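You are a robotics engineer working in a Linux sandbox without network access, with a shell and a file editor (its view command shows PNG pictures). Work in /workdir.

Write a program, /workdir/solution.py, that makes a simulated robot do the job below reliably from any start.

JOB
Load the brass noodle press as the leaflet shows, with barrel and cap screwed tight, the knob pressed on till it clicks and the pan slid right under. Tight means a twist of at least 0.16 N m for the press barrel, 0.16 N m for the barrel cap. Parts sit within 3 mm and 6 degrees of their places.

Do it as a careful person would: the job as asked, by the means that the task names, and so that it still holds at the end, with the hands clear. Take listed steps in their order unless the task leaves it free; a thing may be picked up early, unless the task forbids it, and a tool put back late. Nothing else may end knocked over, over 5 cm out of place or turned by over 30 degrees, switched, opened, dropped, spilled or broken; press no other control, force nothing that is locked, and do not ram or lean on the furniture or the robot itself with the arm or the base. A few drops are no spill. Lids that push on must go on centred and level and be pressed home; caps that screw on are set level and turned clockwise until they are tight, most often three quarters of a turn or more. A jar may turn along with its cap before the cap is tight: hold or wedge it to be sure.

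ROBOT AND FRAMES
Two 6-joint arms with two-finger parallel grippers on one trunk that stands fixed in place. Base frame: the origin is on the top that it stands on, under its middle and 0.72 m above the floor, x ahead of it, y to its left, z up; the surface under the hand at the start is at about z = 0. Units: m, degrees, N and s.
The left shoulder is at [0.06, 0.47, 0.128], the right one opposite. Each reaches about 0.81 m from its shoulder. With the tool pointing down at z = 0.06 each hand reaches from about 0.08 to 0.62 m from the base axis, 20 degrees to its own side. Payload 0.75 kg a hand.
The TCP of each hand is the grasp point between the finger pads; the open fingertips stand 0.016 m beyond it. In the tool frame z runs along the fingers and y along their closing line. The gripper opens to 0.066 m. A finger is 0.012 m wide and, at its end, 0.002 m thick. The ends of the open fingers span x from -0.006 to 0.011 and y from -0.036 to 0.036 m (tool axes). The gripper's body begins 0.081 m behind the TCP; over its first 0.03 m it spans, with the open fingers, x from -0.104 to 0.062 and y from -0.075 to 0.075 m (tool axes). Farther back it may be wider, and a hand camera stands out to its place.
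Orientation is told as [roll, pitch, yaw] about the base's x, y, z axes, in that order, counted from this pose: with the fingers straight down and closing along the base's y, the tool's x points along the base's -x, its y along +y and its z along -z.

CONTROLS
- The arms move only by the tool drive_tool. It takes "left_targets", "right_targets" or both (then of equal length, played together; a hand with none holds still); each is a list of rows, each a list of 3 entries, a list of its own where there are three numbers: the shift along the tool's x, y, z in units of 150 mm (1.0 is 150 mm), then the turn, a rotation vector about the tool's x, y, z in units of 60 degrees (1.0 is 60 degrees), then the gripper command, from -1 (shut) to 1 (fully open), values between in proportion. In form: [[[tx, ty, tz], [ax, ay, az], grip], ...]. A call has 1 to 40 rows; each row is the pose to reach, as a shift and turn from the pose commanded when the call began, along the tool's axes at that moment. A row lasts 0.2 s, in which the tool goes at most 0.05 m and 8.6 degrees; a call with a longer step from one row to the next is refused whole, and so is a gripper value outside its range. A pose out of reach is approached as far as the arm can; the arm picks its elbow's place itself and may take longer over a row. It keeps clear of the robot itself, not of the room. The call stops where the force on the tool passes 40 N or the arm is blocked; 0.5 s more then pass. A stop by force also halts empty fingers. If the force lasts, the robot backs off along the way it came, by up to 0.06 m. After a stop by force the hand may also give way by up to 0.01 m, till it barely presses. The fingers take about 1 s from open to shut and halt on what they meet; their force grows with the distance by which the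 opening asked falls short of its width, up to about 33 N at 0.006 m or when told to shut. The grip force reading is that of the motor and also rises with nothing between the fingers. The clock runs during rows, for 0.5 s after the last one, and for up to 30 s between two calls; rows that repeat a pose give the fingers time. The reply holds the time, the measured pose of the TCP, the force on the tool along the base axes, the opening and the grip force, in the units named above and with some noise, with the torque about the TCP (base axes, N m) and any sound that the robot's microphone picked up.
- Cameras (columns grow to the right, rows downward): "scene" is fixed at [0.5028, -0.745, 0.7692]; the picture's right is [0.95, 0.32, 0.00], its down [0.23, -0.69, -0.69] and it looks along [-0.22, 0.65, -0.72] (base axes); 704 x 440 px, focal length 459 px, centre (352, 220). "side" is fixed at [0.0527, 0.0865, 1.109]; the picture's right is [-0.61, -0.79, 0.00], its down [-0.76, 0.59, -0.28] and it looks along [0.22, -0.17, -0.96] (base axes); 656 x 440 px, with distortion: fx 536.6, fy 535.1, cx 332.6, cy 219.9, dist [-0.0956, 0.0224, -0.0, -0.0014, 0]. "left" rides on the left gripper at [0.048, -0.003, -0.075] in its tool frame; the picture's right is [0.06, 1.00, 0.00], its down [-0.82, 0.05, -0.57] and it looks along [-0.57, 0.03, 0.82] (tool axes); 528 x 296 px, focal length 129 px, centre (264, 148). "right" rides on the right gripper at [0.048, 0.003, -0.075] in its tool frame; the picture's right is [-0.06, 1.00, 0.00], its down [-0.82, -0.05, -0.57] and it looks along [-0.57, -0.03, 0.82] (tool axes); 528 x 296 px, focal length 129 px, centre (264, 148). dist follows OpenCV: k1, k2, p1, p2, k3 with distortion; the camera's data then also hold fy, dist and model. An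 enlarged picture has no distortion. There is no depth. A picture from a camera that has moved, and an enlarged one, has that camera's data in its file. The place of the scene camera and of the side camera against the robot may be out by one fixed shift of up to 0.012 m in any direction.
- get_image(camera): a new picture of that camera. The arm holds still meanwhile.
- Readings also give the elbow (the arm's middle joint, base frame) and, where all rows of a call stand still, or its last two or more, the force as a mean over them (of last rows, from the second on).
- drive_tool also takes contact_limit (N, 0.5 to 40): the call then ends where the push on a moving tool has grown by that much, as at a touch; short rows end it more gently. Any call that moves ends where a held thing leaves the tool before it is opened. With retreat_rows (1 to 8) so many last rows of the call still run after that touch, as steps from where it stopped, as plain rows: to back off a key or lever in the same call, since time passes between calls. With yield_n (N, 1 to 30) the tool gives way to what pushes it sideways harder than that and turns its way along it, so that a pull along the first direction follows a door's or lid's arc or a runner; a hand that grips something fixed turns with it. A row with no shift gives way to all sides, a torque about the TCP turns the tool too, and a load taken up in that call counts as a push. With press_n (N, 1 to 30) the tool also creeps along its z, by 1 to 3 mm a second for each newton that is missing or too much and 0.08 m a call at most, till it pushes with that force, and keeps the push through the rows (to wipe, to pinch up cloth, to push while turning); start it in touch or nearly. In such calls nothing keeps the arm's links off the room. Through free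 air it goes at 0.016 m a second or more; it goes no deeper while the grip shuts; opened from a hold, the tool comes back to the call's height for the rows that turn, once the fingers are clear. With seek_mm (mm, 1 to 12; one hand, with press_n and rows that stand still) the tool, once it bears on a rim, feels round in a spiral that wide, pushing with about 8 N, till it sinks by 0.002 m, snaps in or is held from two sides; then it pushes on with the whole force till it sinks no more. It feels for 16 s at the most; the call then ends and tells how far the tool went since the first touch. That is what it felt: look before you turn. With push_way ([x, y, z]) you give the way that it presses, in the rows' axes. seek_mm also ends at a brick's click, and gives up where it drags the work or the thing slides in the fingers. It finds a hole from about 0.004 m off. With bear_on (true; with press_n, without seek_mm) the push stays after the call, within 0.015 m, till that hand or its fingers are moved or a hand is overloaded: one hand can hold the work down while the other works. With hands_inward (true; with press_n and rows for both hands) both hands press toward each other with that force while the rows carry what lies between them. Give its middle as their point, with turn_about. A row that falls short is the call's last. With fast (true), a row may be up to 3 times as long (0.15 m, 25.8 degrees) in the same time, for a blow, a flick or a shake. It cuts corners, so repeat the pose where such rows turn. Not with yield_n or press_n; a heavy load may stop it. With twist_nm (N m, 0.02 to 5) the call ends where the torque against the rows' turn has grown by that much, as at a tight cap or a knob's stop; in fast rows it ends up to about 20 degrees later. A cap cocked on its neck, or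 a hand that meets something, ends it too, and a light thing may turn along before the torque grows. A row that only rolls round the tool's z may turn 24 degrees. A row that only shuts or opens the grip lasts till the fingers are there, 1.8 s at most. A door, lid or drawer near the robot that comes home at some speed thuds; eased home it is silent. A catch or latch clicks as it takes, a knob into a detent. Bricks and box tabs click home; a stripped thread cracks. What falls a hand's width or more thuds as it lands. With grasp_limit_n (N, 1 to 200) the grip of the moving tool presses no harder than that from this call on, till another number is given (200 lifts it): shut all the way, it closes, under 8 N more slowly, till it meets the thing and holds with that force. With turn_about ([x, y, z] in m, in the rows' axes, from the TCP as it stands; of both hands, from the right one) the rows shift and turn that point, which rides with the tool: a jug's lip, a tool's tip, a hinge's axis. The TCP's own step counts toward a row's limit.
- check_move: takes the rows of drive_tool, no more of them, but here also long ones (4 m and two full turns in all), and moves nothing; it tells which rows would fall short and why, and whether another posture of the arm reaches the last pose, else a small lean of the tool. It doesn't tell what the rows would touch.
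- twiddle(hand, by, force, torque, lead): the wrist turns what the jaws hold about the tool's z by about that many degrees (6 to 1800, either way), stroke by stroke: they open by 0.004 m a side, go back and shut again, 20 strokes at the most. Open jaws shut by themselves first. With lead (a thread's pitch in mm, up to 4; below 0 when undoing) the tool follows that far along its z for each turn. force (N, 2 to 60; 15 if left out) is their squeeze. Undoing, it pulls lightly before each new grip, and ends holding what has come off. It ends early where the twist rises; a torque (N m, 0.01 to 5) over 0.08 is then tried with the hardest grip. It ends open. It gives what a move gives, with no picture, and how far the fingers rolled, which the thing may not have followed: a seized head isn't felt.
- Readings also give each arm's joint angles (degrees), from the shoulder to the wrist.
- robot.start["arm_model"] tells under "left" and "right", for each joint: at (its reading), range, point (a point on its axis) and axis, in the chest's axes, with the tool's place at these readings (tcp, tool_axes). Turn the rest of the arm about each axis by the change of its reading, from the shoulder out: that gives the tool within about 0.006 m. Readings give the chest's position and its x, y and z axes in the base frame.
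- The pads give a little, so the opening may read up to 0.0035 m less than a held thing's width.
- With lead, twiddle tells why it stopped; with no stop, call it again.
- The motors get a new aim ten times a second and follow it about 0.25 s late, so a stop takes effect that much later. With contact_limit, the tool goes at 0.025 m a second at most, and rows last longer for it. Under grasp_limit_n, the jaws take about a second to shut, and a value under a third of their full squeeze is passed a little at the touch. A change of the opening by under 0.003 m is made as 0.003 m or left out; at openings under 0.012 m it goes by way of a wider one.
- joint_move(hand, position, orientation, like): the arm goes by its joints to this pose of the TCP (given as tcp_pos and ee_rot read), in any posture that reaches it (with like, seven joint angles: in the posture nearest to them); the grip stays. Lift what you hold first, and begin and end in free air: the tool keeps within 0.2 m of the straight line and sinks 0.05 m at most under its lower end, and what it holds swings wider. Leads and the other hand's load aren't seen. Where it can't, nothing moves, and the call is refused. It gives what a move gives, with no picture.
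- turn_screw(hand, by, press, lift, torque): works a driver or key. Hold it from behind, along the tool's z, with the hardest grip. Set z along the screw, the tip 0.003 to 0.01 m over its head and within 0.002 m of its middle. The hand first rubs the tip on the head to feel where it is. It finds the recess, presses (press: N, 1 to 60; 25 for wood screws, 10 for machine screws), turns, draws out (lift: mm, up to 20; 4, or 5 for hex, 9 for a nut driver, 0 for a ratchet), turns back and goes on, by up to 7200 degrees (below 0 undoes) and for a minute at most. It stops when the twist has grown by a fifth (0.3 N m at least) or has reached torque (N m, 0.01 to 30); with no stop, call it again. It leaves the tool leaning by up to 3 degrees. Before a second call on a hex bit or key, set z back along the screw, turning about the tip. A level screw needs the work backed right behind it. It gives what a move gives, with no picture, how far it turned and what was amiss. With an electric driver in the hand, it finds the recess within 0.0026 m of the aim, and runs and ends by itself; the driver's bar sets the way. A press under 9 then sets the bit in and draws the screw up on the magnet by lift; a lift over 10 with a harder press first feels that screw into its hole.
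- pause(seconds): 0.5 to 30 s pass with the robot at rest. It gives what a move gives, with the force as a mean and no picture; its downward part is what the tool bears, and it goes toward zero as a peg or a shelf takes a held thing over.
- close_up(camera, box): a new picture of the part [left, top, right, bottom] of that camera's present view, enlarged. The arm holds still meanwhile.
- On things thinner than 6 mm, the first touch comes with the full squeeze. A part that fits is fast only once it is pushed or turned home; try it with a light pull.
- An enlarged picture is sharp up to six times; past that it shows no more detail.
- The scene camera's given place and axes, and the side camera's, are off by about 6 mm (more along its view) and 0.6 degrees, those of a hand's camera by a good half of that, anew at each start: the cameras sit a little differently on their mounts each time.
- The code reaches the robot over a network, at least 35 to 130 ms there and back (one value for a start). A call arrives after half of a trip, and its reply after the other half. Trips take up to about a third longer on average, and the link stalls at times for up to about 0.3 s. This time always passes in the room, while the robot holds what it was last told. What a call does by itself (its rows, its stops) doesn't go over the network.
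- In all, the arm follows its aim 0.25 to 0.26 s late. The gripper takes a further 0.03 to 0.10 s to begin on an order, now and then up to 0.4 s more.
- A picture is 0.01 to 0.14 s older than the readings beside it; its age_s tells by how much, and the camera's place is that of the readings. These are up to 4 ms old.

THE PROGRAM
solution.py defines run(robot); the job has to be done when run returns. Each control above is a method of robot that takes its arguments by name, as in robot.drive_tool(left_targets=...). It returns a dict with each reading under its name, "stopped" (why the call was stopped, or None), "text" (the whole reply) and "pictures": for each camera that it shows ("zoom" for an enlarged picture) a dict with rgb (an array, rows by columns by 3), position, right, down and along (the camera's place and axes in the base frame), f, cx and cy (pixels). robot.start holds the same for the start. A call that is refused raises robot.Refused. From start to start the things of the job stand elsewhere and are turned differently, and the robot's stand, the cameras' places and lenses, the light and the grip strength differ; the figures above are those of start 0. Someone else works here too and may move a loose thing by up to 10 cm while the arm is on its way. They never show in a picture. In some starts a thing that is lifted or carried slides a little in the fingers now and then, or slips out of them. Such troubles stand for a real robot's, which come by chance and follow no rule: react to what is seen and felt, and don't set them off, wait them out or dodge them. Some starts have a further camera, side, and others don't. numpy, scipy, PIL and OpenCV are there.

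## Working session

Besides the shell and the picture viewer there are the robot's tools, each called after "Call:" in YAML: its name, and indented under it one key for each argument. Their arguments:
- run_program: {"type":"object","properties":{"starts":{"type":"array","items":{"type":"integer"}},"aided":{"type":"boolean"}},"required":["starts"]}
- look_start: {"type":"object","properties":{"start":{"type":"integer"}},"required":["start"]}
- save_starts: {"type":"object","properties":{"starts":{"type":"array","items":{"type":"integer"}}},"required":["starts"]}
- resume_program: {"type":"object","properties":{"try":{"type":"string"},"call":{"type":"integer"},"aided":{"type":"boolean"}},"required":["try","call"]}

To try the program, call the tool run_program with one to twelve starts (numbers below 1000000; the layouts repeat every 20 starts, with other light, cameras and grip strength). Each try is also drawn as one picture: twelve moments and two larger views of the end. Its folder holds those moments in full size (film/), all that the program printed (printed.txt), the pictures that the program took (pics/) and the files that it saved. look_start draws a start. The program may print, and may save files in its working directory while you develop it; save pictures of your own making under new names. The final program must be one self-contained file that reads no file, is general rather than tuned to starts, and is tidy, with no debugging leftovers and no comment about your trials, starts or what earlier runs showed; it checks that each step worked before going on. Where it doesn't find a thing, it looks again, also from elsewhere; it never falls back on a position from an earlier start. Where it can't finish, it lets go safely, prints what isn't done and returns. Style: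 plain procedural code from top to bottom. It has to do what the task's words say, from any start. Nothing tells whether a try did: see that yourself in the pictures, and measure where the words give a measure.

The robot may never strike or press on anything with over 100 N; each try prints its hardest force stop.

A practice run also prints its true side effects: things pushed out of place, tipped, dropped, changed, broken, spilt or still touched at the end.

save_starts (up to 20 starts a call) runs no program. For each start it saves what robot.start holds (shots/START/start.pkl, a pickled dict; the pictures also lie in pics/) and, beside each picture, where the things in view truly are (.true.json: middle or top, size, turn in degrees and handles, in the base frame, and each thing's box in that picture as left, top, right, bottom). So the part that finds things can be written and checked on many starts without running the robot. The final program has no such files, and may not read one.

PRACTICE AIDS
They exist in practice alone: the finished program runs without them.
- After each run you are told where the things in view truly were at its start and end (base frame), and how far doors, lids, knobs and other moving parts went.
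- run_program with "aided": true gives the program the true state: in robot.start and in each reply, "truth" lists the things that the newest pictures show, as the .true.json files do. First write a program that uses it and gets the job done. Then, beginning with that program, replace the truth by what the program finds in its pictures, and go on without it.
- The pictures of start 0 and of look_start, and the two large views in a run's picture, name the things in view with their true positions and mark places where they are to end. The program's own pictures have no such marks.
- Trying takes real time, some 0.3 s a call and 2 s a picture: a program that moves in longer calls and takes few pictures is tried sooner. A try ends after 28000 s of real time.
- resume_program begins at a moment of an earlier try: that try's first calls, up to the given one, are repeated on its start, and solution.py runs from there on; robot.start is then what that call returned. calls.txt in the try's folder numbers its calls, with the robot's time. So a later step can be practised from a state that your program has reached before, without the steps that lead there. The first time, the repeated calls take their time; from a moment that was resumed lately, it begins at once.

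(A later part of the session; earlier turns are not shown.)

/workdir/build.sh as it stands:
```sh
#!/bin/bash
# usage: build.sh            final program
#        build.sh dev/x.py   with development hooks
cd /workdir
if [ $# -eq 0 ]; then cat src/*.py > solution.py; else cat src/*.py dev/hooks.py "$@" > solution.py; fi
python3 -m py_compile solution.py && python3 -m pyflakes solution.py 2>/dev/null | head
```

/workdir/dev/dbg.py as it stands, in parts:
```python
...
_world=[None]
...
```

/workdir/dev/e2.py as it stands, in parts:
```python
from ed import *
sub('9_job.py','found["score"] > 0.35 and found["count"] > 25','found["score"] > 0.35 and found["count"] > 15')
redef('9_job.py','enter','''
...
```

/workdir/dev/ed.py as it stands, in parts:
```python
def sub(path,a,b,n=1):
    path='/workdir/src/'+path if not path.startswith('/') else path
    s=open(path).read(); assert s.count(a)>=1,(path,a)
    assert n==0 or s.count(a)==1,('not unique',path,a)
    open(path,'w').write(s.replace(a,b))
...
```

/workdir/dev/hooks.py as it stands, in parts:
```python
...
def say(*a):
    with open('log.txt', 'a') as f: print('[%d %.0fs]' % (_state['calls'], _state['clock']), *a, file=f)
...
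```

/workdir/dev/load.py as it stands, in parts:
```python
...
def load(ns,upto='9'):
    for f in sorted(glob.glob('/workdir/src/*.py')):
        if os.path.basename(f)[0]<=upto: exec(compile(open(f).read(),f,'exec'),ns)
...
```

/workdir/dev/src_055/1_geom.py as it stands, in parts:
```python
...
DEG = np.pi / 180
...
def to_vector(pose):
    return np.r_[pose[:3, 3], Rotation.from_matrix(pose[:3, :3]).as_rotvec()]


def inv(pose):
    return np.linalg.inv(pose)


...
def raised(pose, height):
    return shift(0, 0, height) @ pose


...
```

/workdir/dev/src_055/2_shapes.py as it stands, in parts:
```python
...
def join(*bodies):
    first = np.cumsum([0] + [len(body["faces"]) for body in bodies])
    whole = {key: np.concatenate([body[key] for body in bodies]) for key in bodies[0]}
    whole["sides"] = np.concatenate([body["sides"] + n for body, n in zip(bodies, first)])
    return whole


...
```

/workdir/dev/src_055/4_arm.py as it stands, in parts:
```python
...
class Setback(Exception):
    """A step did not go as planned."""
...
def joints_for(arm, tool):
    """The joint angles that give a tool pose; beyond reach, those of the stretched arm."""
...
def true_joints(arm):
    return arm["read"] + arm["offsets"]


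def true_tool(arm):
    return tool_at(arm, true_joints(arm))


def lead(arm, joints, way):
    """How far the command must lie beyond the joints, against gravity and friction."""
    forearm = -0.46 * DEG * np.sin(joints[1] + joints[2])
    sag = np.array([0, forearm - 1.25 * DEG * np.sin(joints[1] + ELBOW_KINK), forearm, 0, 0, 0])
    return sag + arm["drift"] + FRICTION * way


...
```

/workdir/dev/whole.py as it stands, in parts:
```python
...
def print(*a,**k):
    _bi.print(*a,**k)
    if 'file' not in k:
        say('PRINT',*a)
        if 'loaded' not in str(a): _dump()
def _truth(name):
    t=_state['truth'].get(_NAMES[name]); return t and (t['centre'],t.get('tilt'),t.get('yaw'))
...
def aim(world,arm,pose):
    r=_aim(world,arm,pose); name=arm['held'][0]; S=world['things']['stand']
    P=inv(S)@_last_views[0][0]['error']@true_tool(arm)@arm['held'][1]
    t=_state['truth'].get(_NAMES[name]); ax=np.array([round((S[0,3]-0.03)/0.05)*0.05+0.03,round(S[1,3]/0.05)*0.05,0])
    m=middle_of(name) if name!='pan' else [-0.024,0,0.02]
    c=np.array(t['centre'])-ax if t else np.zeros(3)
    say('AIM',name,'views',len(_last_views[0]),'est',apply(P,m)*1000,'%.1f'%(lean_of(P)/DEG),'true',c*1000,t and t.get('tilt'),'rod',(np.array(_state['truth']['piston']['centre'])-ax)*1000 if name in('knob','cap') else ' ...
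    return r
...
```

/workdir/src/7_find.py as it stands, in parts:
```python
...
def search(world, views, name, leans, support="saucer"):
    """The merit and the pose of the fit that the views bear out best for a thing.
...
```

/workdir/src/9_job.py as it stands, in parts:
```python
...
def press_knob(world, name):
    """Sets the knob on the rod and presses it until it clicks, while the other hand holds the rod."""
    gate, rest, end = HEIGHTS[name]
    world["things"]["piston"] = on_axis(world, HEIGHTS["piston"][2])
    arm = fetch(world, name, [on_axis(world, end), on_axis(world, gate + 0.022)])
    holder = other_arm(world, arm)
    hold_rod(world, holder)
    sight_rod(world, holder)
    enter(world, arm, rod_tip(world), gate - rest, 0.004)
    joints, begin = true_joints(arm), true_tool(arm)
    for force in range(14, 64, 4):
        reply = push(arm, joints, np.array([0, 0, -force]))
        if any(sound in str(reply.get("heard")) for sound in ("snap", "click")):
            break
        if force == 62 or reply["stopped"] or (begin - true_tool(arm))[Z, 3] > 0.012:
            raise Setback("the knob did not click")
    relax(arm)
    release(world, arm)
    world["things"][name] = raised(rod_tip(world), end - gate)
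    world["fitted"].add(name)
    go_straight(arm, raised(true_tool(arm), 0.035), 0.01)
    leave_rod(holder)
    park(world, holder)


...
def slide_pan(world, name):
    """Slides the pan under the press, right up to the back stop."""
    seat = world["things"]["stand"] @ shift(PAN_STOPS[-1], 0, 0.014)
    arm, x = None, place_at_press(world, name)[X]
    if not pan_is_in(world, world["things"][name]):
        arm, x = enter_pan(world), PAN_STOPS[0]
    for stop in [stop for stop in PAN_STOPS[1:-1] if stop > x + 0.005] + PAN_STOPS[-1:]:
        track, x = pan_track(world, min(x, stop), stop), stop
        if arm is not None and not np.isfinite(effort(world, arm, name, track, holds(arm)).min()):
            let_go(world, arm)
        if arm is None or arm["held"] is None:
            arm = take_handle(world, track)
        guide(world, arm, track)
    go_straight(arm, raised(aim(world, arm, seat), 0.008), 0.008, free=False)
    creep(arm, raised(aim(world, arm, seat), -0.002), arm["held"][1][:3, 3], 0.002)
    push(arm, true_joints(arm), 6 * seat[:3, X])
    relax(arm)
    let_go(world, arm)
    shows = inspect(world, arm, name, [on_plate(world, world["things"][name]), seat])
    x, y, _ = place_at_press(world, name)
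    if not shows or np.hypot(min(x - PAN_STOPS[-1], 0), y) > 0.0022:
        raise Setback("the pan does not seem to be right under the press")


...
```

```bash
cd /workdir && echo == 1004; grep -v " fit " runs/057_start1004/log.txt | grep -B14 -A16 "wrist was stopped" | sed -E 's/ +/ /g' | cut -c1-330; echo == 105; sed -n '/===== knob/,/DONE knob/p' runs/057_start105/log.txt | grep -v " fit " | sed -E 's/ +/ /g' | cut -c1-250
```

```text
== 1004
[492 553s] creep [-0.52 -1.06 16.21] -> [-1.07 0.5 -0.12] rot [-0.06 -0.18 0.18] in 8 elbow 66
[495 553s] AIM cap views 3 est [ -1.23 0.37 210.94] 0.4 true [ -2. 0. 211.] 1 rod [ -1. 0. 182.]
[498 553s] AIM cap views 3 est [ -1.41 0.21 211.25] 0.4 true [ -2. 0. 211.] 1 rod [ -1. 0. 182.]
[503 559s] creep [-0.92 0.31 6.37] -> [-0.01 0.47 -0.05] rot [ 0.04 -0.37 0.03] in 4 elbow 72
[506 559s] AIM cap views 3 est [ -0.36 0.6 184.31] 0.8 true [ -1. 1. 184.] 1 rod [ -1. 0. 182.]
[515 568s] creep [-0.35 0.5 11.31] -> [ 0.15 -0.06 3.04] rot [ 0.06 -0.7 -0.42] in 9 elbow 75
[518 568s] AIM cap views 3 est [ 0.3 0.18 175.69] 0.3 true [ 0. 0. 175.] 0 rod [ -1. 0. 182.]
[523 572s] ENDS cap lean 0 ['0.34', '0.07'] 
[523 572s] INSPECT cap True [ 0.17 0.04 167.38] 0.4 truth ([0.38, -0.05, 0.175], 0, 86.0)
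[531 584s] creep [-0.37 0.99 7.23] -> [-0.42 -0.09 -0.12] rot [-0.16 0.25 0.15] in 2 elbow 40
[555 608s] stroke 315 deg, twist max 0.05 last [0.05 0. 0.05 0.04 0.03]
[559 612s] creep [-0.33 -0.7 9.47] -> [-0.57 -0.07 0.43] rot [ 0.14 -0.02 0.11] in 3 elbow 41
[564 616s] <drive_tool> stopped in row 1 (right hand): the force on the tool passed its limit at 40 N (the readings are from after the stop); the commanded pose is now the measured one STOPPED keys=[]
[564 616s] RESYNC right [ 0. 0.06 -0.37 -0.32 0.64 3.39] [ 0.9 1.7 -1.1] at [386.08 -47.87 171.74] ['run', 'fit_part', 'fit_part', 'screw', 'roll', 'roll', 'drive', 'drive']
[564 616s] PRINT Setback: the right wrist was stopped: stopped in row 1 (right hand): the force on the tool passed its limit at 40 N (the readings are from after the stop); the commanded pose is now the measured one.
[565 618s] push [0. 0. 0.] read [2.1, 1.9, -1.0] None z 171.7
[567 621s] RESYNC right [-0.01 3.2 -5.75 0.17 3.4 0.69] [2.6 2.4 1.3] at [385.55 -49.11 223.48] ['fit_part', 'fit_part', 'clear_hands', 'back_off', 'go_straight', 'follow', 'drive', 'drive']
[572 632s] ENDS cap lean 0 ['0.21', '0.03'] 
[572 632s] INSPECT cap True [ 0.05 0.13 167.31] 0.2 truth ([0.38, -0.05, 0.175], 0, 67.0)
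[576 639s] stroke 45 deg, twist max 0.03 last [0.02 0.02 0.03]
[580 642s] creep [ 0.86 -0.82 5.97] -> [ 0.81 -0.6 -0.72] rot [ 0.02 -0.01 -0.17] in 3 elbow 40
[604 665s] stroke 315 deg, twist max 0.11 last [0.1 0.1 0.11 0.1 0.09]
[608 668s] creep [-0.16 -0.62 9. ] -> [-0.51 -0.58 -3.01] rot [-0.49 0.29 -0.23] in 3 elbow 41
[632 693s] stroke 315 deg, twist max 0.10 last [0.09 0.07 0.05 0.04 0.07]
[636 696s] creep [-1.1 0.5 8.68] -> [-0.53 -0.68 -3.51] rot [-0.49 0.25 0.23] in 3 elbow 42
[660 719s] stroke 315 deg, twist max 0.11 last [0.06 0.07 0.08 0.08 0.08]
[662 721s] creep [ 0.52 -0.02 7.45] -> [-0.22 -0.49 -0.79] rot [-0.41 0.34 -0.24] in 1 elbow 41
[687 744s] stroke 270 deg, twist max 0.53 last [0.34 0.34 0.37 0.35 0.53]
[688 746s] DONE cap truth ([0.38, -0.05, 0.169], 0, -52.0)
[688 746s] checkpoint cap
[688 746s] ===== knob cpu 87
== 105
[585 577s] ===== knob cpu 63
[586 582s] PLAN knob left 23 29.999999999999996 None 0.8s
[594 592s] creep [-3.05 2.43 16.51] -> [0.45 1.14 0.15] rot [ 0.86 -0.09 -1.41] in 4 elbow 78
[600 596s] creep [ 0.89 0.42 21.4 ] -> [ 0.21 0.29 -0.5 ] rot [ 1.31 -0.46 -3.04] in 5 elbow 80
[604 598s] creep [0.07 0.26 6.79] -> [ 0.23 0.46 -0.49] rot [ 1.46 -0.48 -0.91] in 3 elbow 80
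[605 600s] GRASP knob left opening 39.9 est [-248.78 -125.15 16.51] truth ([0.081, -0.124, 0.016], 0, -8.0) tilt 30
[608 606s] RESYNC left [-0.15 1.9 -2.55 -0.19 0.92 0.51] [-2.9 7.1 -4.6] at [328.9 6.35 276.76] ['fit_part', 'press_knob', 'fetch', 'carry', 'travel', 'follow', 'drive', 'drive']
[608 606s] RESYNC left [ 0. -0. 0. 0. -0. 0.] [-2.9 7.1 -4.6] at [328.9 6.35 276.76] ['run', 'fit_part', 'fit_part', 'press_knob', 'fetch', 'carry', 'travel', 'follow']
[626 621s] ROD tip [ -0.06 0.26 226.27] lean 0.7 truth ([0.33, 0.001, 0.182], 0, 93.0)
[629 621s] AIM knob views 3 est [ -1.4 -5.79 252.16] 2.6 true [ -2. -5. 253.] 5 rod [ -0. 1. 182.]
[631 624s] creep [ 1.89 -6.44 1.48] -> [-0.69 -0.47 -1.85] rot [ 1.72 1.03 -0.45] in 1 elbow 64
[634 624s] AIM knob views 3 est [ -1.66 0.46 245.5 ] 4.9 true [ -1. 1. 246.] 4 rod [ -0. 1. 182.]
[644 633s] creep [-2.03 1.44 14.19] -> [-0.04 -0.06 6.78] rot [3.74 0.93 0.22] in 10 elbow 67
[647 633s] AIM knob views 3 est [ 0.62 -0.88 238.28] 3.7 true [ 1. -1. 239.] 3 rod [ -0. 1. 182.]
[648 634s] RESYNC left [ 0.07 -2.36 1.63 -0.08 -0.64 0.09] [ 2.8 -4.6 -1.3] at [332.36 -2.33 274.7 ] ['fit_part', 'fit_part', 'press_knob', 'enter', 'go_straight', 'follow', 'drive', 'drive']
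[651 634s] AIM knob views 3 est [ 3.91 -5.04 252.71] 1.4 true [ 4. -4. 255.] 0 rod [ -0. 1. 182.]
[658 641s] creep [-0.56 1.81 18.16] -> [-0.75 0.3 -1.04] rot [-1.63 -1.26 -0.25] in 6 elbow 75
[661 641s] AIM knob views 3 est [ -1.2 1.35 247.11] 2.4 true [ -2. 2. 248.] 3 rod [ -0. 1. 182.]
[671 649s] creep [-0.72 0.62 15.75] -> [ 1. -0.21 0.4 ] rot [-2.19 -2.05 0.16] in 10 elbow 78
[674 649s] AIM knob views 3 est [ -0.35 1.42 232.83] 2.7 true [ -0. 2. 233.] 4 rod [ -0. 1. 182.]
[675 651s] push [ 0 0 -14] read [5.0, -9.4, 8.3] None z 251.1
[676 652s] push [ 0 0 -18] read [8.4, -14.3, 12.8] None z 250.1
[677 652s] push [ 0 0 -22] read [10.5, -17.6, 14.0] None z 249.7
[678 653s] push [ 0 0 -26] read [12.6, -22.2, 22.5] None z 249.1
[679 654s] push [ 0 0 -30] read [11.2, -21.3, 24.6] None z 247.6
[680 656s] <drive_tool> stopped in row 2 (left hand): the force on the tool passed its limit at 40 N (the readings are from after the stop); the commanded pose is now the measured one STOPPED keys=[]
[680 656s] RESYNC left [ 0.22 3.99 3.41 0.26 3.86 -0.14] [1.3 0.1 4.7] at [323.81 11.17 246.23] ['run', 'fit_part', 'fit_part', 'press_knob', 'push', 'push', 'drive', 'drive']
[680 656s] push [ 0 0 -34] read [1.3, 0.1, 4.7] None z 246.2
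[680 656s] PRINT Setback: the knob did not click.
[681 657s] push [0. 0. 0.] read [1.1, -1.1, 4.3] None z 246.3
[682 658s] push [0. 0. 0.] read [-2.5, -3.5, -8.6] None z 184.4
[696 679s] creep [ 1.21 0.09 14.08] -> [ 0.49 -1.89 5.87] rot [-0.22 0.18 -0.13] in 5 elbow 125
[716 707s] SURVEY {'knob': ([140.0, 80.0, 15.0], 0)} stand [330.4 -1.53]
[716 707s] PLAN knob right 23 29.999999999999996 None 1.1s
[724 723s] creep [ 3.19 -0.02 15.64] -> [ 0.32 -0.63 -0.31] rot [-0.48 0.7 1.7 ] in 4 elbow 91
[730 727s] creep [ 0.36 -0.3 20.57] -> [ 0.46 -0.59 -0.28] rot [-0.71 0.67 3.67] in 5 elbow 92
[735 730s] creep [ 0.37 -0.24 7.53] -> [ 0.13 0.23 -0.15] rot [-1.11 0.96 3.26] in 4 elbow 92
[736 732s] GRASP knob right opening 40.5 est [-191.35 81.8 14.63] truth ([0.138, 0.081, 0.016], 0, 33.0) tilt 30
[739 738s] RESYNC right [ 0.32 1.52 -2.1 -0.13 0.4 0.43] [-3.3 -6.6 -3.7] at [331.22 -7.63 275.78] ['fit_part', 'press_knob', 'fetch', 'carry', 'travel', 'follow', 'drive', 'drive']
[754 751s] ROD tip [ 0.09 -0.17 226.01] lean 0.2 truth ([0.33, -0.001, 0.182], 0, 98.0)
[757 751s] AIM knob views 3 est [ 1.5 -2.64 261.62] 0.9 true [ 1. -3. 262.] 1 rod [ -0. -1. 182.]
[761 756s] RESYNC right [-0.13 -1.34 2.04 0.15 -0.72 -0.57] [3.2 4.3 2.2] at [330.16 -4.62 269.47] ['press_knob', 'enter', 'creep', 'creep', 'steer', 'steer', 'drive', 'drive']
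[763 757s] creep [0.19 5.4 6.33] -> [ 0.76 0.06 -0.42] rot [-1.6 -0.33 -0.1 ] in 5 elbow 64
[766 757s] AIM knob views 3 est [ -0.49 -1.49 246.25] 2.1 true [ -0. -2. 247.] 2 rod [ -0. -1. 182.]
[776 765s] creep [-0.48 -1.85 15.15] -> [ 0.48 -0.26 -0.01] rot [-1.17 -0.45 -0.04] in 10 elbow 68
[779 765s] AIM knob views 2 est [ 0.75 -0.27 230.88] 0.9 true [ 1. 0. 231.] 1 rod [ -0. -1. 182.]
[780 767s] push [ 0 0 -14] read [1.7, 3.4, 9.5] None z 245.0
[781 768s] push [ 0 0 -18] read [2.6, 6.2, 15.3] None z 244.8
[782 769s] push [ 0 0 -22] read [3.3, 7.6, 20.2] None z 244.6
[783 770s] <drive_tool> heard: snap keys=['heard']
[783 770s] push [ 0 0 -26] read [8.9, 18.3, 29.8] snap z 242.7
[784 771s] push [0. 0. 0.] read [-0.5, 0.3, -0.2] None z 243.0
[787 776s] push [0. 0. 0.] read [2.3, -2.9, 0.9] None z 185.2
[791 783s] DONE knob truth ([0.33, 0.0, 0.23], 0, 12.0)
```

```bash
cd /workdir && cat > dev/t24.py <<'EOF'
import re,glob,numpy as np
for f in sorted(glob.glob('/workdir/runs/05[0-9]_start*/log.txt')):
    seq=[];aim=''
    for l in open(f):
        if 'AIM knob' in l: aim=re.sub(r'\s+',' ',l.split('est')[1].split('rod')[0])
        m=re.search(r'push \[\s*0\s+0\s+(-\d+)\] read \[(.*?)\] (\S+) z (\S+)',l)
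        if m:
            F=np.array(eval(m[2])); seq.append((int(m[1]),np.hypot(*F[:2]),F[2],m[3],float(m[4])))
        elif seq and 'push' in l:
            print(f.split('/')[3][:13].ljust(13),' '.join('%d:%.0f/%.0f/%.1f%s'%(-a,b,c,seq[0][4]-z,'' if s=='None' else '*') for a,b,c,s,z in seq),'|',aim.split('true')[1]); seq=[]
EOF
python3 dev/t24.py
```

```text
Traceback (most recent call last):
  File "/workdir/dev/t24.py", line 10, in <module>
    print(f.split('/')[3][:13].ljust(13),' '.join('%d:%.0f/%.0f/%.1f%s'%(-a,b,c,seq[0][4]-z,'' if s=='None' else '*') for a,b,c,s,z in seq),'|',aim.split('true')[1]); seq=[]
                                                                                                                                                ~~~~~~~~~~~~~~~~~^^^
IndexError: list index out of range
```

```bash
cd /workdir && sed -i "s/aim.split('true')\[1\]/aim.split('true')[-1]/" dev/t24.py && python3 dev/t24.py | cut -c1-200
```

```text
050_start60   14:15/18/0.0 18:11/14/1.3* | 
050_start61   14:3/7/0.0 18:2/11/0.3 22:3/16/0.6 26:1/16/0.9 30:5/24/0.9 34:6/30/1.9* | 
050_start63   14:1/10/0.0 18:3/15/0.6 22:1/19/1.3 26:2/19/11.7 | 
050_start63   14:11/16/0.0 18:14/21/1.2* | 
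050_start72   14:3/14/0.0 18:6/18/3.4 22:3/6/38.8 | 
050_start72   14:4/11/0.0 18:5/14/0.1 22:11/19/1.2* | 
050_start73   14:8/13/0.0 18:4/14/0.3 22:7/16/0.4 26:17/27/0.9 30:19/26/1.8* | 
050_start74   14:4/12/0.0 18:9/18/0.2 22:8/17/0.3 26:9/20/0.4 30:15/28/1.5* | 
052_start63   14:6/14/0.0 18:8/17/0.2 22:10/22/0.3 26:13/26/1.3* |  [ -2. 0. 231.] 0 
053_start75   14:7/11/0.0 18:14/19/0.3 22:10/18/1.0* |  [ 0. -1. 231.] 1 
053_start76   14:9/16/0.0 18:13/19/0.8* |  [ 1. 1. 232.] 1 
053_start77   14:13/16/0.0 18:13/18/0.2 22:11/20/1.6* |  [ 0. -1. 231.] 1 
054_start62   14:3/9/0.0 18:8/16/0.2 22:9/21/0.3 26:6/20/1.8* |  [ 1. 0. 231.] 2 
054_start78   14:1/9/0.0 18:8/18/0.1 22:11/24/1.6* |  [ 1. -1. 231.] 2 
054_start79   14:3/10/0.0 18:6/14/0.3 22:8/17/0.4 26:13/22/0.9* |  [ -0. -1. 232.] 1 
056_start1004 14:8/13/0.0 18:7/16/0.2 22:4/17/0.5 26:5/20/1.5* |  [ 1. -1. 231.] 1 
056_start1006 14:5/13/0.0 18:13/20/0.1 22:9/19/0.0 26:13/24/1.1* |  [ 1. 0. 231.] 1 
056_start81   14:7/16/0.0 18:2/15/0.1 22:7/20/0.4 26:3/22/1.3* |  [ -0. -1. 231.] 1 
056_start84   14:2/11/0.0 18:4/14/0.3 22:4/18/0.1 26:6/21/0.3 30:11/30/1.5* |  [ 1. -1. 231.] 0 
056_start92   14:8/13/0.0* |  [ 1. -1. 231.] 2 
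056_start93   14:13/15/0.0 18:15/20/0.2 22:5/17/1.3* |  [ 1. 0. 231.] 1 
056_start94   14:5/10/0.0 18:3/14/0.1 22:9/21/0.1 26:14/30/0.8 30:18/30/2.0* |  [ 1. 0. 232.] 1 
056_start95   14:1/10/0.0 18:6/18/0.3 22:7/21/0.4 26:12/23/1.5* |  [ 1. -1. 231.] 1 
056_start96   14:11/15/0.0 18:13/18/0.4 22:16/24/1.1 26:24/24/1.9* |  [ 1. 0. 232.] 2 
056_start97   14:8/13/0.0 18:5/14/0.5 22:4/18/0.9 26:13/29/1.2 30:19/30/2.2* |  [ 0. 0. 232.] 2 
056_start98   14:8/15/0.0 18:12/20/0.6 22:7/18/0.8 26:10/23/1.0 30:11/23/1.9* |  [ -0. -1. 231.] 1 
056_start99   14:1/9/0.0 18:12/20/0.0 22:6/19/0.5 26:7/19/1.4* |  [ -0. -1. 231.] 1 
057_start100  14:13/15/0.0 18:15/16/0.9 22:19/23/1.7* |  [ 1. 0. 231.] 0 
057_start1004 14:12/17/0.0 18:10/18/0.3 22:15/24/0.9* |  [ 1. -1. 231.] 1 
057_start102  14:3/10/0.0 18:9/18/0.1 22:6/17/0.2 26:9/19/0.5 30:14/26/1.7* |  [ 1. -1. 231.] 1 
057_start103  14:4/13/0.0 18:4/16/0.1 22:4/18/0.4 26:10/26/1.4* |  [ -0. 1. 231.] 1 
057_start105  14:11/8/0.0 18:17/13/1.0 22:20/14/1.4 26:26/22/2.0 30:24/25/3.5 |  [ -0. 2. 233.] 4 
057_start105  34:1/5/0.0 |  [ -0. 2. 233.] 4 
057_start105  14:4/10/0.0 18:7/15/0.2 22:8/20/0.4 26:20/30/2.3* |  [ 1. 0. 231.] 1 
057_start107  14:2/9/0.0 18:5/17/0.2 22:10/22/1.4* |  [ -0. -1. 231.] 0 
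057_start108  14:1/10/0.0 18:3/15/0.3 22:7/23/0.5 26:5/22/1.8* |  [ 0. -1. 231.] 1 
057_start109  14:10/16/0.0 18:12/20/0.2 22:14/23/1.4* |  [ 1. -1. 231.] 1 
057_start110  14:1/9/0.0 18:5/18/0.1 22:10/24/0.3 26:15/29/0.4 30:14/28/1.8* |  [ 1. -1. 231.] 1 
057_start111  14:2/5/0.0 18:1/10/0.2 22:6/19/0.3 26:13/27/0.7 30:13/29/1.8* |  [ -0. 0. 232.] 2 
057_start113  14:3/10/0.0 18:3/12/0.0 22:16/25/0.2 26:7/22/1.1 30:5/23/1.9 34:15/32/2.9* |  [ 0. 0. 231.] 1 
057_start116  14:11/15/0.0 18:13/22/0.2 22:20/23/1.1* |  [ -0. 1. 231.] 1 
```

```bash
cd /workdir && cat > dev/x2.py <<'EOF'
_RESUME='/workdir/runs/057_start102/ck_knob.pkl'
_push3=push
def _where(arm,tag):
    w=_world[0]; P=inv(w['things']['stand'])@true_tool(arm)@arm['held'][1]
    arm['robot'].get_image(camera='scene')
    say('    AT',tag,P[:3,3]*1000,to_vector(P)[3:]/DEG,'joints',true_joints(arm)/DEG,'cmd-read-lead',(arm['command']-arm['read']-lead(arm,arm['read'],0))/DEG,'truth',_truth('pan'))
def push(arm,joints,force):
    if arm['held']: _where(arm,'before')
    r=_push3(arm,joints,force)
    if arm['held']: _where(arm,'after')
    return r
_rel=release
def release(world,arm):
    _rel(world,arm); arm['robot'].get_image(camera='scene'); say('    released',_truth('pan'))
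_run_ns=run
def run(robot):
    _run_ns(robot)
EOF
./build.sh dev/dbg.py dev/whole.py dev/x2.py; grep "checkpoint knob" runs/057_start10[27]/log.txt runs/057_start113/log.txt
```

```text
runs/057_start102/log.txt:[648 686s] checkpoint knob
runs/057_start107/log.txt:[663 720s] checkpoint knob
runs/057_start113/log.txt:[665 685s] checkpoint knob
```

```bash
cd /workdir && sed -i "s/^_run_ns=run/_run_ns=run/; s/^    _run_ns(robot)/    _run_ns(robot)/" dev/x2.py && python3 - <<'EOF'
import pickle
w,c,s=pickle.load(open('/workdir/runs/057_start102/ck_knob.pkl','rb')); print(c,w['cameras'].keys() if hasattr(w['cameras'],'keys') else w['cameras'],w['fitted'])
EOF
```

```text
648 dict_keys(['scene']) {'knob', 'piston', 'dough', 'die cup', 'barrel', 'cap'}
```

Call:
resume_program:
  try: "057_start102"
  call: 648
  aided: true

```text
start 102: the program ran to its end; ended at 870 s after 190 calls; force stops 0; side effects: none; picture: runs/058_start102/film.png
truly, at the start (base frame, m): die cup middle [0.16, 0.015, 0.009], turned -82.0 degrees; pandan dough middle [0.336, 0.281, 0.023], turned 105.0 degrees; piston middle [0.132, -0.195, 0.044], turned 1.0 degrees; catch pan middle [0.414, -0.344, 0.02], turned 8.0 degrees; press barrel middle [0.321, 0.178, 0.026], turned 78.0 degrees; barrel cap middle [0.217, -0.149, 0.009], turned -159.0 degrees; push knob middle [0.334, -0.193, 0.016], turned 24.0 degrees; leaflet middle [0.565, 0.0, 0.133], turned -91.0 degrees; flat dough saucer middle [0.24, 0.3, 0.003], turned -90.0 degrees
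truly, at the end (base frame, m): die cup middle [0.33, 0.0, 0.099], turned -97.0 degrees; pandan dough middle [0.331, -0.001, 0.116], turned 71.0 degrees; piston middle [0.33, 0.0, 0.182], turned -7.0 degrees; catch pan middle [0.302, 0.001, 0.034], turned -90.0 degrees; press barrel middle [0.33, 0.0, 0.13], turned 166.0 degrees; barrel cap middle [0.33, 0.0, 0.169], turned -158.0 degrees; push knob middle [0.33, 0.0, 0.23], turned 18.0 degrees; flat dough saucer middle [0.24, 0.3, 0.003], turned -90.0 degrees
Setback: the pan does not seem to be right under the press.
The press is loaded.
```

```bash
cd /workdir && grep -v " fit " runs/058_start102/log.txt | sed -E 's/ +/ /g' | cut -c1-250 | tail -42
```

```text
[706 746s] AIM pan views 2 est [-135.94 -2.64 45.01] 1.1 true [-135. -1. 47.] 0 rod 
[719 755s] AIM pan views 2 est [-84.89 1.98 41.29] 0.7 true [-85. 3. 43.] 1 rod 
[728 764s] released ([0.276, 0.001, 0.034], 0, -90.0)
[737 773s] creep [-2.04 1.83 16.59] -> [-0.32 0.42 -0.92] rot [ 0.33 -0.49 0.21] in 6 elbow 81
[743 778s] creep [-0.61 0.51 21.22] -> [-0.34 0.21 -0.13] rot [ 0.17 -0.73 -0.15] in 5 elbow 83
[748 781s] creep [-0.29 0.1 7.63] -> [ 0.18 -0.1 0.05] rot [ 0.29 -1.07 -0.05] in 4 elbow 84
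[749 782s] GRASP pan right opening 13.4 est [-54.26 -0.57 32.99] truth ([0.276, 0.0, 0.034], 0, -90.0) tilt 15
[751 782s] AIM pan views 2 est [-53.3 -0.27 33.71] 0.8 true [-54. 0. 34.] 0 rod 
[759 788s] AIM pan views 2 est [-28.77 -0.51 33.89] 0.2 true [-30. 0. 34.] 1 rod 
[762 790s] AIM pan views 2 est [-27.38 -1.31 39.12] 0.5 true [-28. -1. 39.] 1 rod 
[770 797s] creep [ 0.38 -1.5 7.18] -> [0.7 0.34 2.86] rot [ 0.34 -0.45 0.08] in 8 elbow 82
[771 797s] AT before [-3.99 -0.68 14.49] [ 0.3 -0.34 0.12] joints [ 75.95 30.16 82.37 -17.35 64.03 -96.65] cmd-read-lead [-0.15 0.8 0.43 0.34 -0.48 -0.33] truth ([0.302, 0.001, 0.035], 1, -90.0)
[772 799s] push [ 6. -0.03 0. ] read [-15.6, -2.1, 1.0] None z 52.4
[773 799s] AT after [-1.83 1.6 20.32] [-0.29 -2.87 1.19] joints [ 76.89 30.22 82.45 -20.23 64.18 -95.65] cmd-read-lead [-4.69 -0.09 -0.19 -3.26 -0.36 -1. ] truth ([0.302, 0.002, 0.036], 0, -90.0)
[774 799s] AT before [-1.83 1.6 20.32] [-0.29 -2.87 1.19] joints [ 76.89 30.22 82.45 -20.23 64.18 -95.65] cmd-read-lead [-4.69 -0.09 -0.19 -3.26 -0.36 -1. ] truth ([0.302, 0.002, 0.036], 0, -90.0)
[775 800s] push [0. 0. 0.] read [0.3, 4.7, -0.3] None z 52.7
[776 800s] AT after [-2.27 2.37 20.9 ] [-0.09 -2.98 1.15] joints [ 77. 30.18 82.46 -20.33 64.06 -95.42] cmd-read-lead [-0.1 0.03 -0.01 0.1 0.13 -0.23] truth ([0.302, 0.002, 0.036], 0, -90.0)
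[778 802s] released ([0.302, 0.002, 0.034], 0, -90.0)
[781 804s] INSPECT pan True [-2.43 2.6 14. ] 0.0 truth ([0.302, 0.002, 0.034], 0, -90.0)
[781 804s] PRINT Setback: the pan does not seem to be right under the press.
[782 806s] push [0. 0. 0.] read [1.0, 5.2, 0.2] None z 88.8
[789 823s] INSPECT pan True [-3.32 1.6 14.09] 0.0 truth ([0.302, 0.002, 0.034], 0, -90.0)
[796 834s] creep [ 2.06 1.06 15.48] -> [-0.09 -0.36 -0.38] rot [-0.24 1.15 -0.71] in 5 elbow 78
[802 839s] creep [-0.2 0.05 22.05] -> [-0.43 -0.3 -0.63] rot [-0.36 1.38 -0.58] in 5 elbow 80
[807 842s] creep [-0.36 -0.58 7.79] -> [ 0.09 0.93 -0.64] rot [-0.16 1.5 -0.59] in 4 elbow 80
[808 844s] GRASP pan right opening 13.4 est [-27.69 1.33 33.63] truth ([0.302, 0.002, 0.034], 0, -90.0) tilt 15
[810 844s] AIM pan views 2 est [-25.82 1.57 36.64] 3.0 true [-28. 2. 34.] 0 rod 
[814 846s] AIM pan views 2 est [-26.2 1.03 35.93] 2.3 true [-28. 2. 34.] 0 rod 
[817 848s] AIM pan views 2 est [-28.27 -1.28 39.16] 0.7 true [-31. 0. 38.] 2 rod 
[826 856s] creep [-0.53 -1.55 7.2 ] -> [-0.05 0.55 2.24] rot [ 0.19 -0.39 -0.17] in 9 elbow 80
[827 856s] AT before [-4.87 -0.32 13.68] [ 0.12 -0.18 -0.12] joints [ 73.4 31.09 79.91 -10.41 66.02 -102.3 ] cmd-read-lead [-0.27 1.1 0.35 0.33 -0.24 -0.05] truth ([0.301, 0.001, 0.034], 0, -90.0)
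[828 857s] push [ 6. -0.03 0. ] read [-14.5, 3.3, 0.1] None z 50.8
[829 857s] AT after [-1.39 0.18 18.87] [-0.77 -2.91 0.85] joints [ 74.31 31.12 80.05 -13.55 66.17 -101.24] cmd-read-lead [-4.66 -0.07 -0.27 -3.16 -0.56 -1.06] truth ([0.302, 0.001, 0.035], 0, -90.0)
[830 857s] AT before [-1.39 0.18 18.87] [-0.77 -2.91 0.85] joints [ 74.31 31.12 80.05 -13.55 66.17 -101.24] cmd-read-lead [-4.66 -0.07 -0.27 -3.16 -0.56 -1.06] truth ([0.302, 0.001, 0.035], 0, -90.0)
[831 859s] push [0. 0. 0.] read [1.2, 7.0, 0.5] None z 50.1
[832 859s] AT after [-2.02 0.55 18.25] [-0.67 -3.02 0.77] joints [ 74.43 31.15 80.18 -13.67 65.94 -100.94] cmd-read-lead [-0.13 -0.04 -0.13 0.12 0.23 -0.3 ] truth ([0.302, 0.001, 0.034], 0, -90.0)
[834 860s] released ([0.302, 0.001, 0.034], 0, -90.0)
[837 862s] INSPECT pan True [-2.27 0.62 14.03] 0.0 truth ([0.302, 0.001, 0.034], 0, -90.0)
[837 862s] DONE pan truth ([0.302, 0.001, 0.034], 0, -90.0)
[837 862s] checkpoint pan
[838 870s] PRINT The press is loaded.
[838 870s] END cpu 21
```

```bash
cd /workdir/dev && python3 - <<'EOF'
from ed import *
sub('9_job.py','6 * seat[:3, X]','2.5 * seat[:3, X]')
sub('9_job.py','''    joints, begin = true_joints(arm), true_tool(arm)
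    for force in range(14, 64, 4):
        reply = push(arm, joints, np.array([0, 0, -force]))
        if any(sound in str(reply.get("heard")) for sound in ("snap", "click")):
            break
        if force == 62 or reply["stopped"] or (begin - true_tool(arm))[Z, 3] > 0.012:
            raise Setback("the knob did not click")
''','''    begin, sunk = true_tool(arm), 0.0
    for force in range(14, 64, 4):
        reply = push(arm, joints_for(arm, raised(begin, -sunk)), np.array([0, 0, -force]))
        sunk = (begin - true_tool(arm))[Z, 3]
        if any(sound in str(reply.get("heard")) for sound in ("snap", "click")):
            break
        if force == 62 or reply["stopped"] or sunk > 0.01:
            raise Setback("the knob did not click")
''')
EOF
cd /workdir; ./build.sh dev/dbg.py dev/whole.py dev/x2.py
```

```text
(no output)
```

Call:
resume_program:
  try: "057_start102"
  call: 648
  aided: true

```text
start 102: the program ran to its end; ended at 814 s after 138 calls; force stops 0; side effects: none; picture: runs/059_start102/film.png
truly, at the start (base frame, m): die cup middle [0.16, 0.015, 0.009], turned -82.0 degrees; pandan dough middle [0.336, 0.281, 0.023], turned 105.0 degrees; piston middle [0.132, -0.195, 0.044], turned 1.0 degrees; catch pan middle [0.414, -0.344, 0.02], turned 8.0 degrees; press barrel middle [0.321, 0.178, 0.026], turned 78.0 degrees; barrel cap middle [0.217, -0.149, 0.009], turned -159.0 degrees; push knob middle [0.334, -0.193, 0.016], turned 24.0 degrees; leaflet middle [0.565, 0.0, 0.133], turned -91.0 degrees; flat dough saucer middle [0.24, 0.3, 0.003], turned -90.0 degrees
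truly, at the end (base frame, m): piston middle [0.33, 0.0, 0.182], turned -7.0 degrees; catch pan middle [0.302, -0.001, 0.034], turned -90.0 degrees; press barrel middle [0.33, 0.0, 0.13], turned 166.0 degrees; barrel cap middle [0.33, 0.0, 0.169], turned -158.0 degrees; push knob middle [0.33, 0.0, 0.23], turned 18.0 degrees; flat dough saucer middle [0.24, 0.3, 0.003], turned -90.0 degrees
The press is loaded.
```

```bash
cd /workdir && grep -v " fit " runs/059_start102/log.txt | sed -E 's/ +/ /g' | cut -c1-250 | tail -16; sed -i "s#057_start102/ck_knob#057_start105/ck_cap#" dev/x2.py; ./build.sh dev/dbg.py dev/whole.py dev/x2.py; grep "checkpoint cap" runs/057_start105/log.txt
```

```text
[752 782s] AIM pan views 2 est [-54.16 -0.49 32.66] 1.9 true [-54. 0. 34.] 0 rod 
[763 790s] AIM pan views 2 est [-28.56 -0.91 33.98] 0.7 true [-29. 0. 35.] 2 rod 
[766 792s] AIM pan views 2 est [-26.1 -0.54 44.07] 3.9 true [-28. 0. 42.] 1 rod 
[774 800s] creep [ 2.89 -0.86 13.7 ] -> [0.83 0.4 6.64] rot [ 0.22 -3.03 -0.65] in 8 elbow 81
[775 800s] AT before [-3.79 -0.43 18.23] [ 0.18 -2.92 -0.63] joints [ 76.05 31.13 80.51 -16.55 66.2 -96.19] cmd-read-lead [-0.03 0.92 0.9 0.18 -0.81 -0.51] truth ([0.3, 0.001, 0.034], 0, -91.0)
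[776 801s] push [ 2.5 -0.01 0. ] read [-6.8, -5.1, -2.8] None z 51.8
[777 801s] AT after [-1.02 -1.08 21.24] [-0.62 -4.09 0.29] joints [ 76.27 31.11 80.57 -17.92 66.63 -96.49] cmd-read-lead [-1.78 0. -0.11 -1.25 -0.53 0.3 ] truth ([0.302, 0.0, 0.035], 1, -90.0)
[778 801s] AT before [-1.02 -1.08 21.24] [-0.62 -4.09 0.29] joints [ 76.27 31.11 80.57 -17.92 66.63 -96.49] cmd-read-lead [-1.78 0. -0.11 -1.25 -0.53 0.3 ] truth ([0.302, 0.0, 0.035], 1, -90.0)
[779 802s] push [0. 0. 0.] read [0.2, 2.2, -1.6] None z 52.0
[780 802s] AT after [-1.39 -2.05 21.51] [-0.9 -4.1 0.1] joints [ 76.33 31.19 80.39 -17.95 67.07 -96.34] cmd-read-lead [-0.06 -0.09 0.19 0.03 -0.44 -0.15] truth ([0.302, -0.001, 0.035], 1, -90.0)
[782 804s] released ([0.302, -0.001, 0.034], 0, -90.0)
[785 806s] INSPECT pan True [-3.08 -0.73 14.12] 0.0 truth ([0.302, -0.001, 0.034], 0, -90.0)
[785 806s] DONE pan truth ([0.302, -0.001, 0.034], 0, -90.0)
[785 806s] checkpoint pan
[786 814s] PRINT The press is loaded.
[786 814s] END cpu 14
[585 577s] checkpoint cap
```

Call:
resume_program:
  try: "057_start105"
  call: 585
  aided: true

```text
start 105: the program ran to its end; ended at 839 s after 305 calls; force stops 0; side effects: none; picture: runs/060_start105/film.png
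truly, at the start (base frame, m): die cup middle [0.144, 0.06, 0.009], turned 175.0 degrees; pandan dough middle [0.186, 0.117, 0.023], turned -20.0 degrees; piston middle [0.43, -0.194, 0.044], turned 68.0 degrees; catch pan middle [0.392, -0.352, 0.02], turned 32.0 degrees; press barrel middle [0.411, 0.233, 0.026], turned -74.0 degrees; barrel cap middle [0.321, -0.197, 0.009], turned 7.0 degrees; push knob middle [0.081, -0.124, 0.016], turned -8.0 degrees; flat dough saucer middle [0.24, 0.3, 0.003], turned -90.0 degrees; leaflet middle [0.6, 0.001, 0.133], turned -88.0 degrees
truly, at the end (base frame, m): die cup middle [0.33, 0.0, 0.099], turned 154.0 degrees; pandan dough middle [0.331, 0.001, 0.116], turned -9.0 degrees; piston middle [0.33, 0.0, 0.182], turned 104.0 degrees; catch pan middle [0.302, 0.001, 0.034], turned -90.0 degrees; press barrel middle [0.33, 0.0, 0.13], turned 44.0 degrees; barrel cap middle [0.33, 0.0, 0.169], turned 54.0 degrees; push knob middle [0.33, 0.0, 0.23], turned 18.0 degrees; flat dough saucer middle [0.24, 0.3, 0.003], turned -90.0 degrees
Setback: the pan does not seem to be right under the press.
The press is loaded.
```

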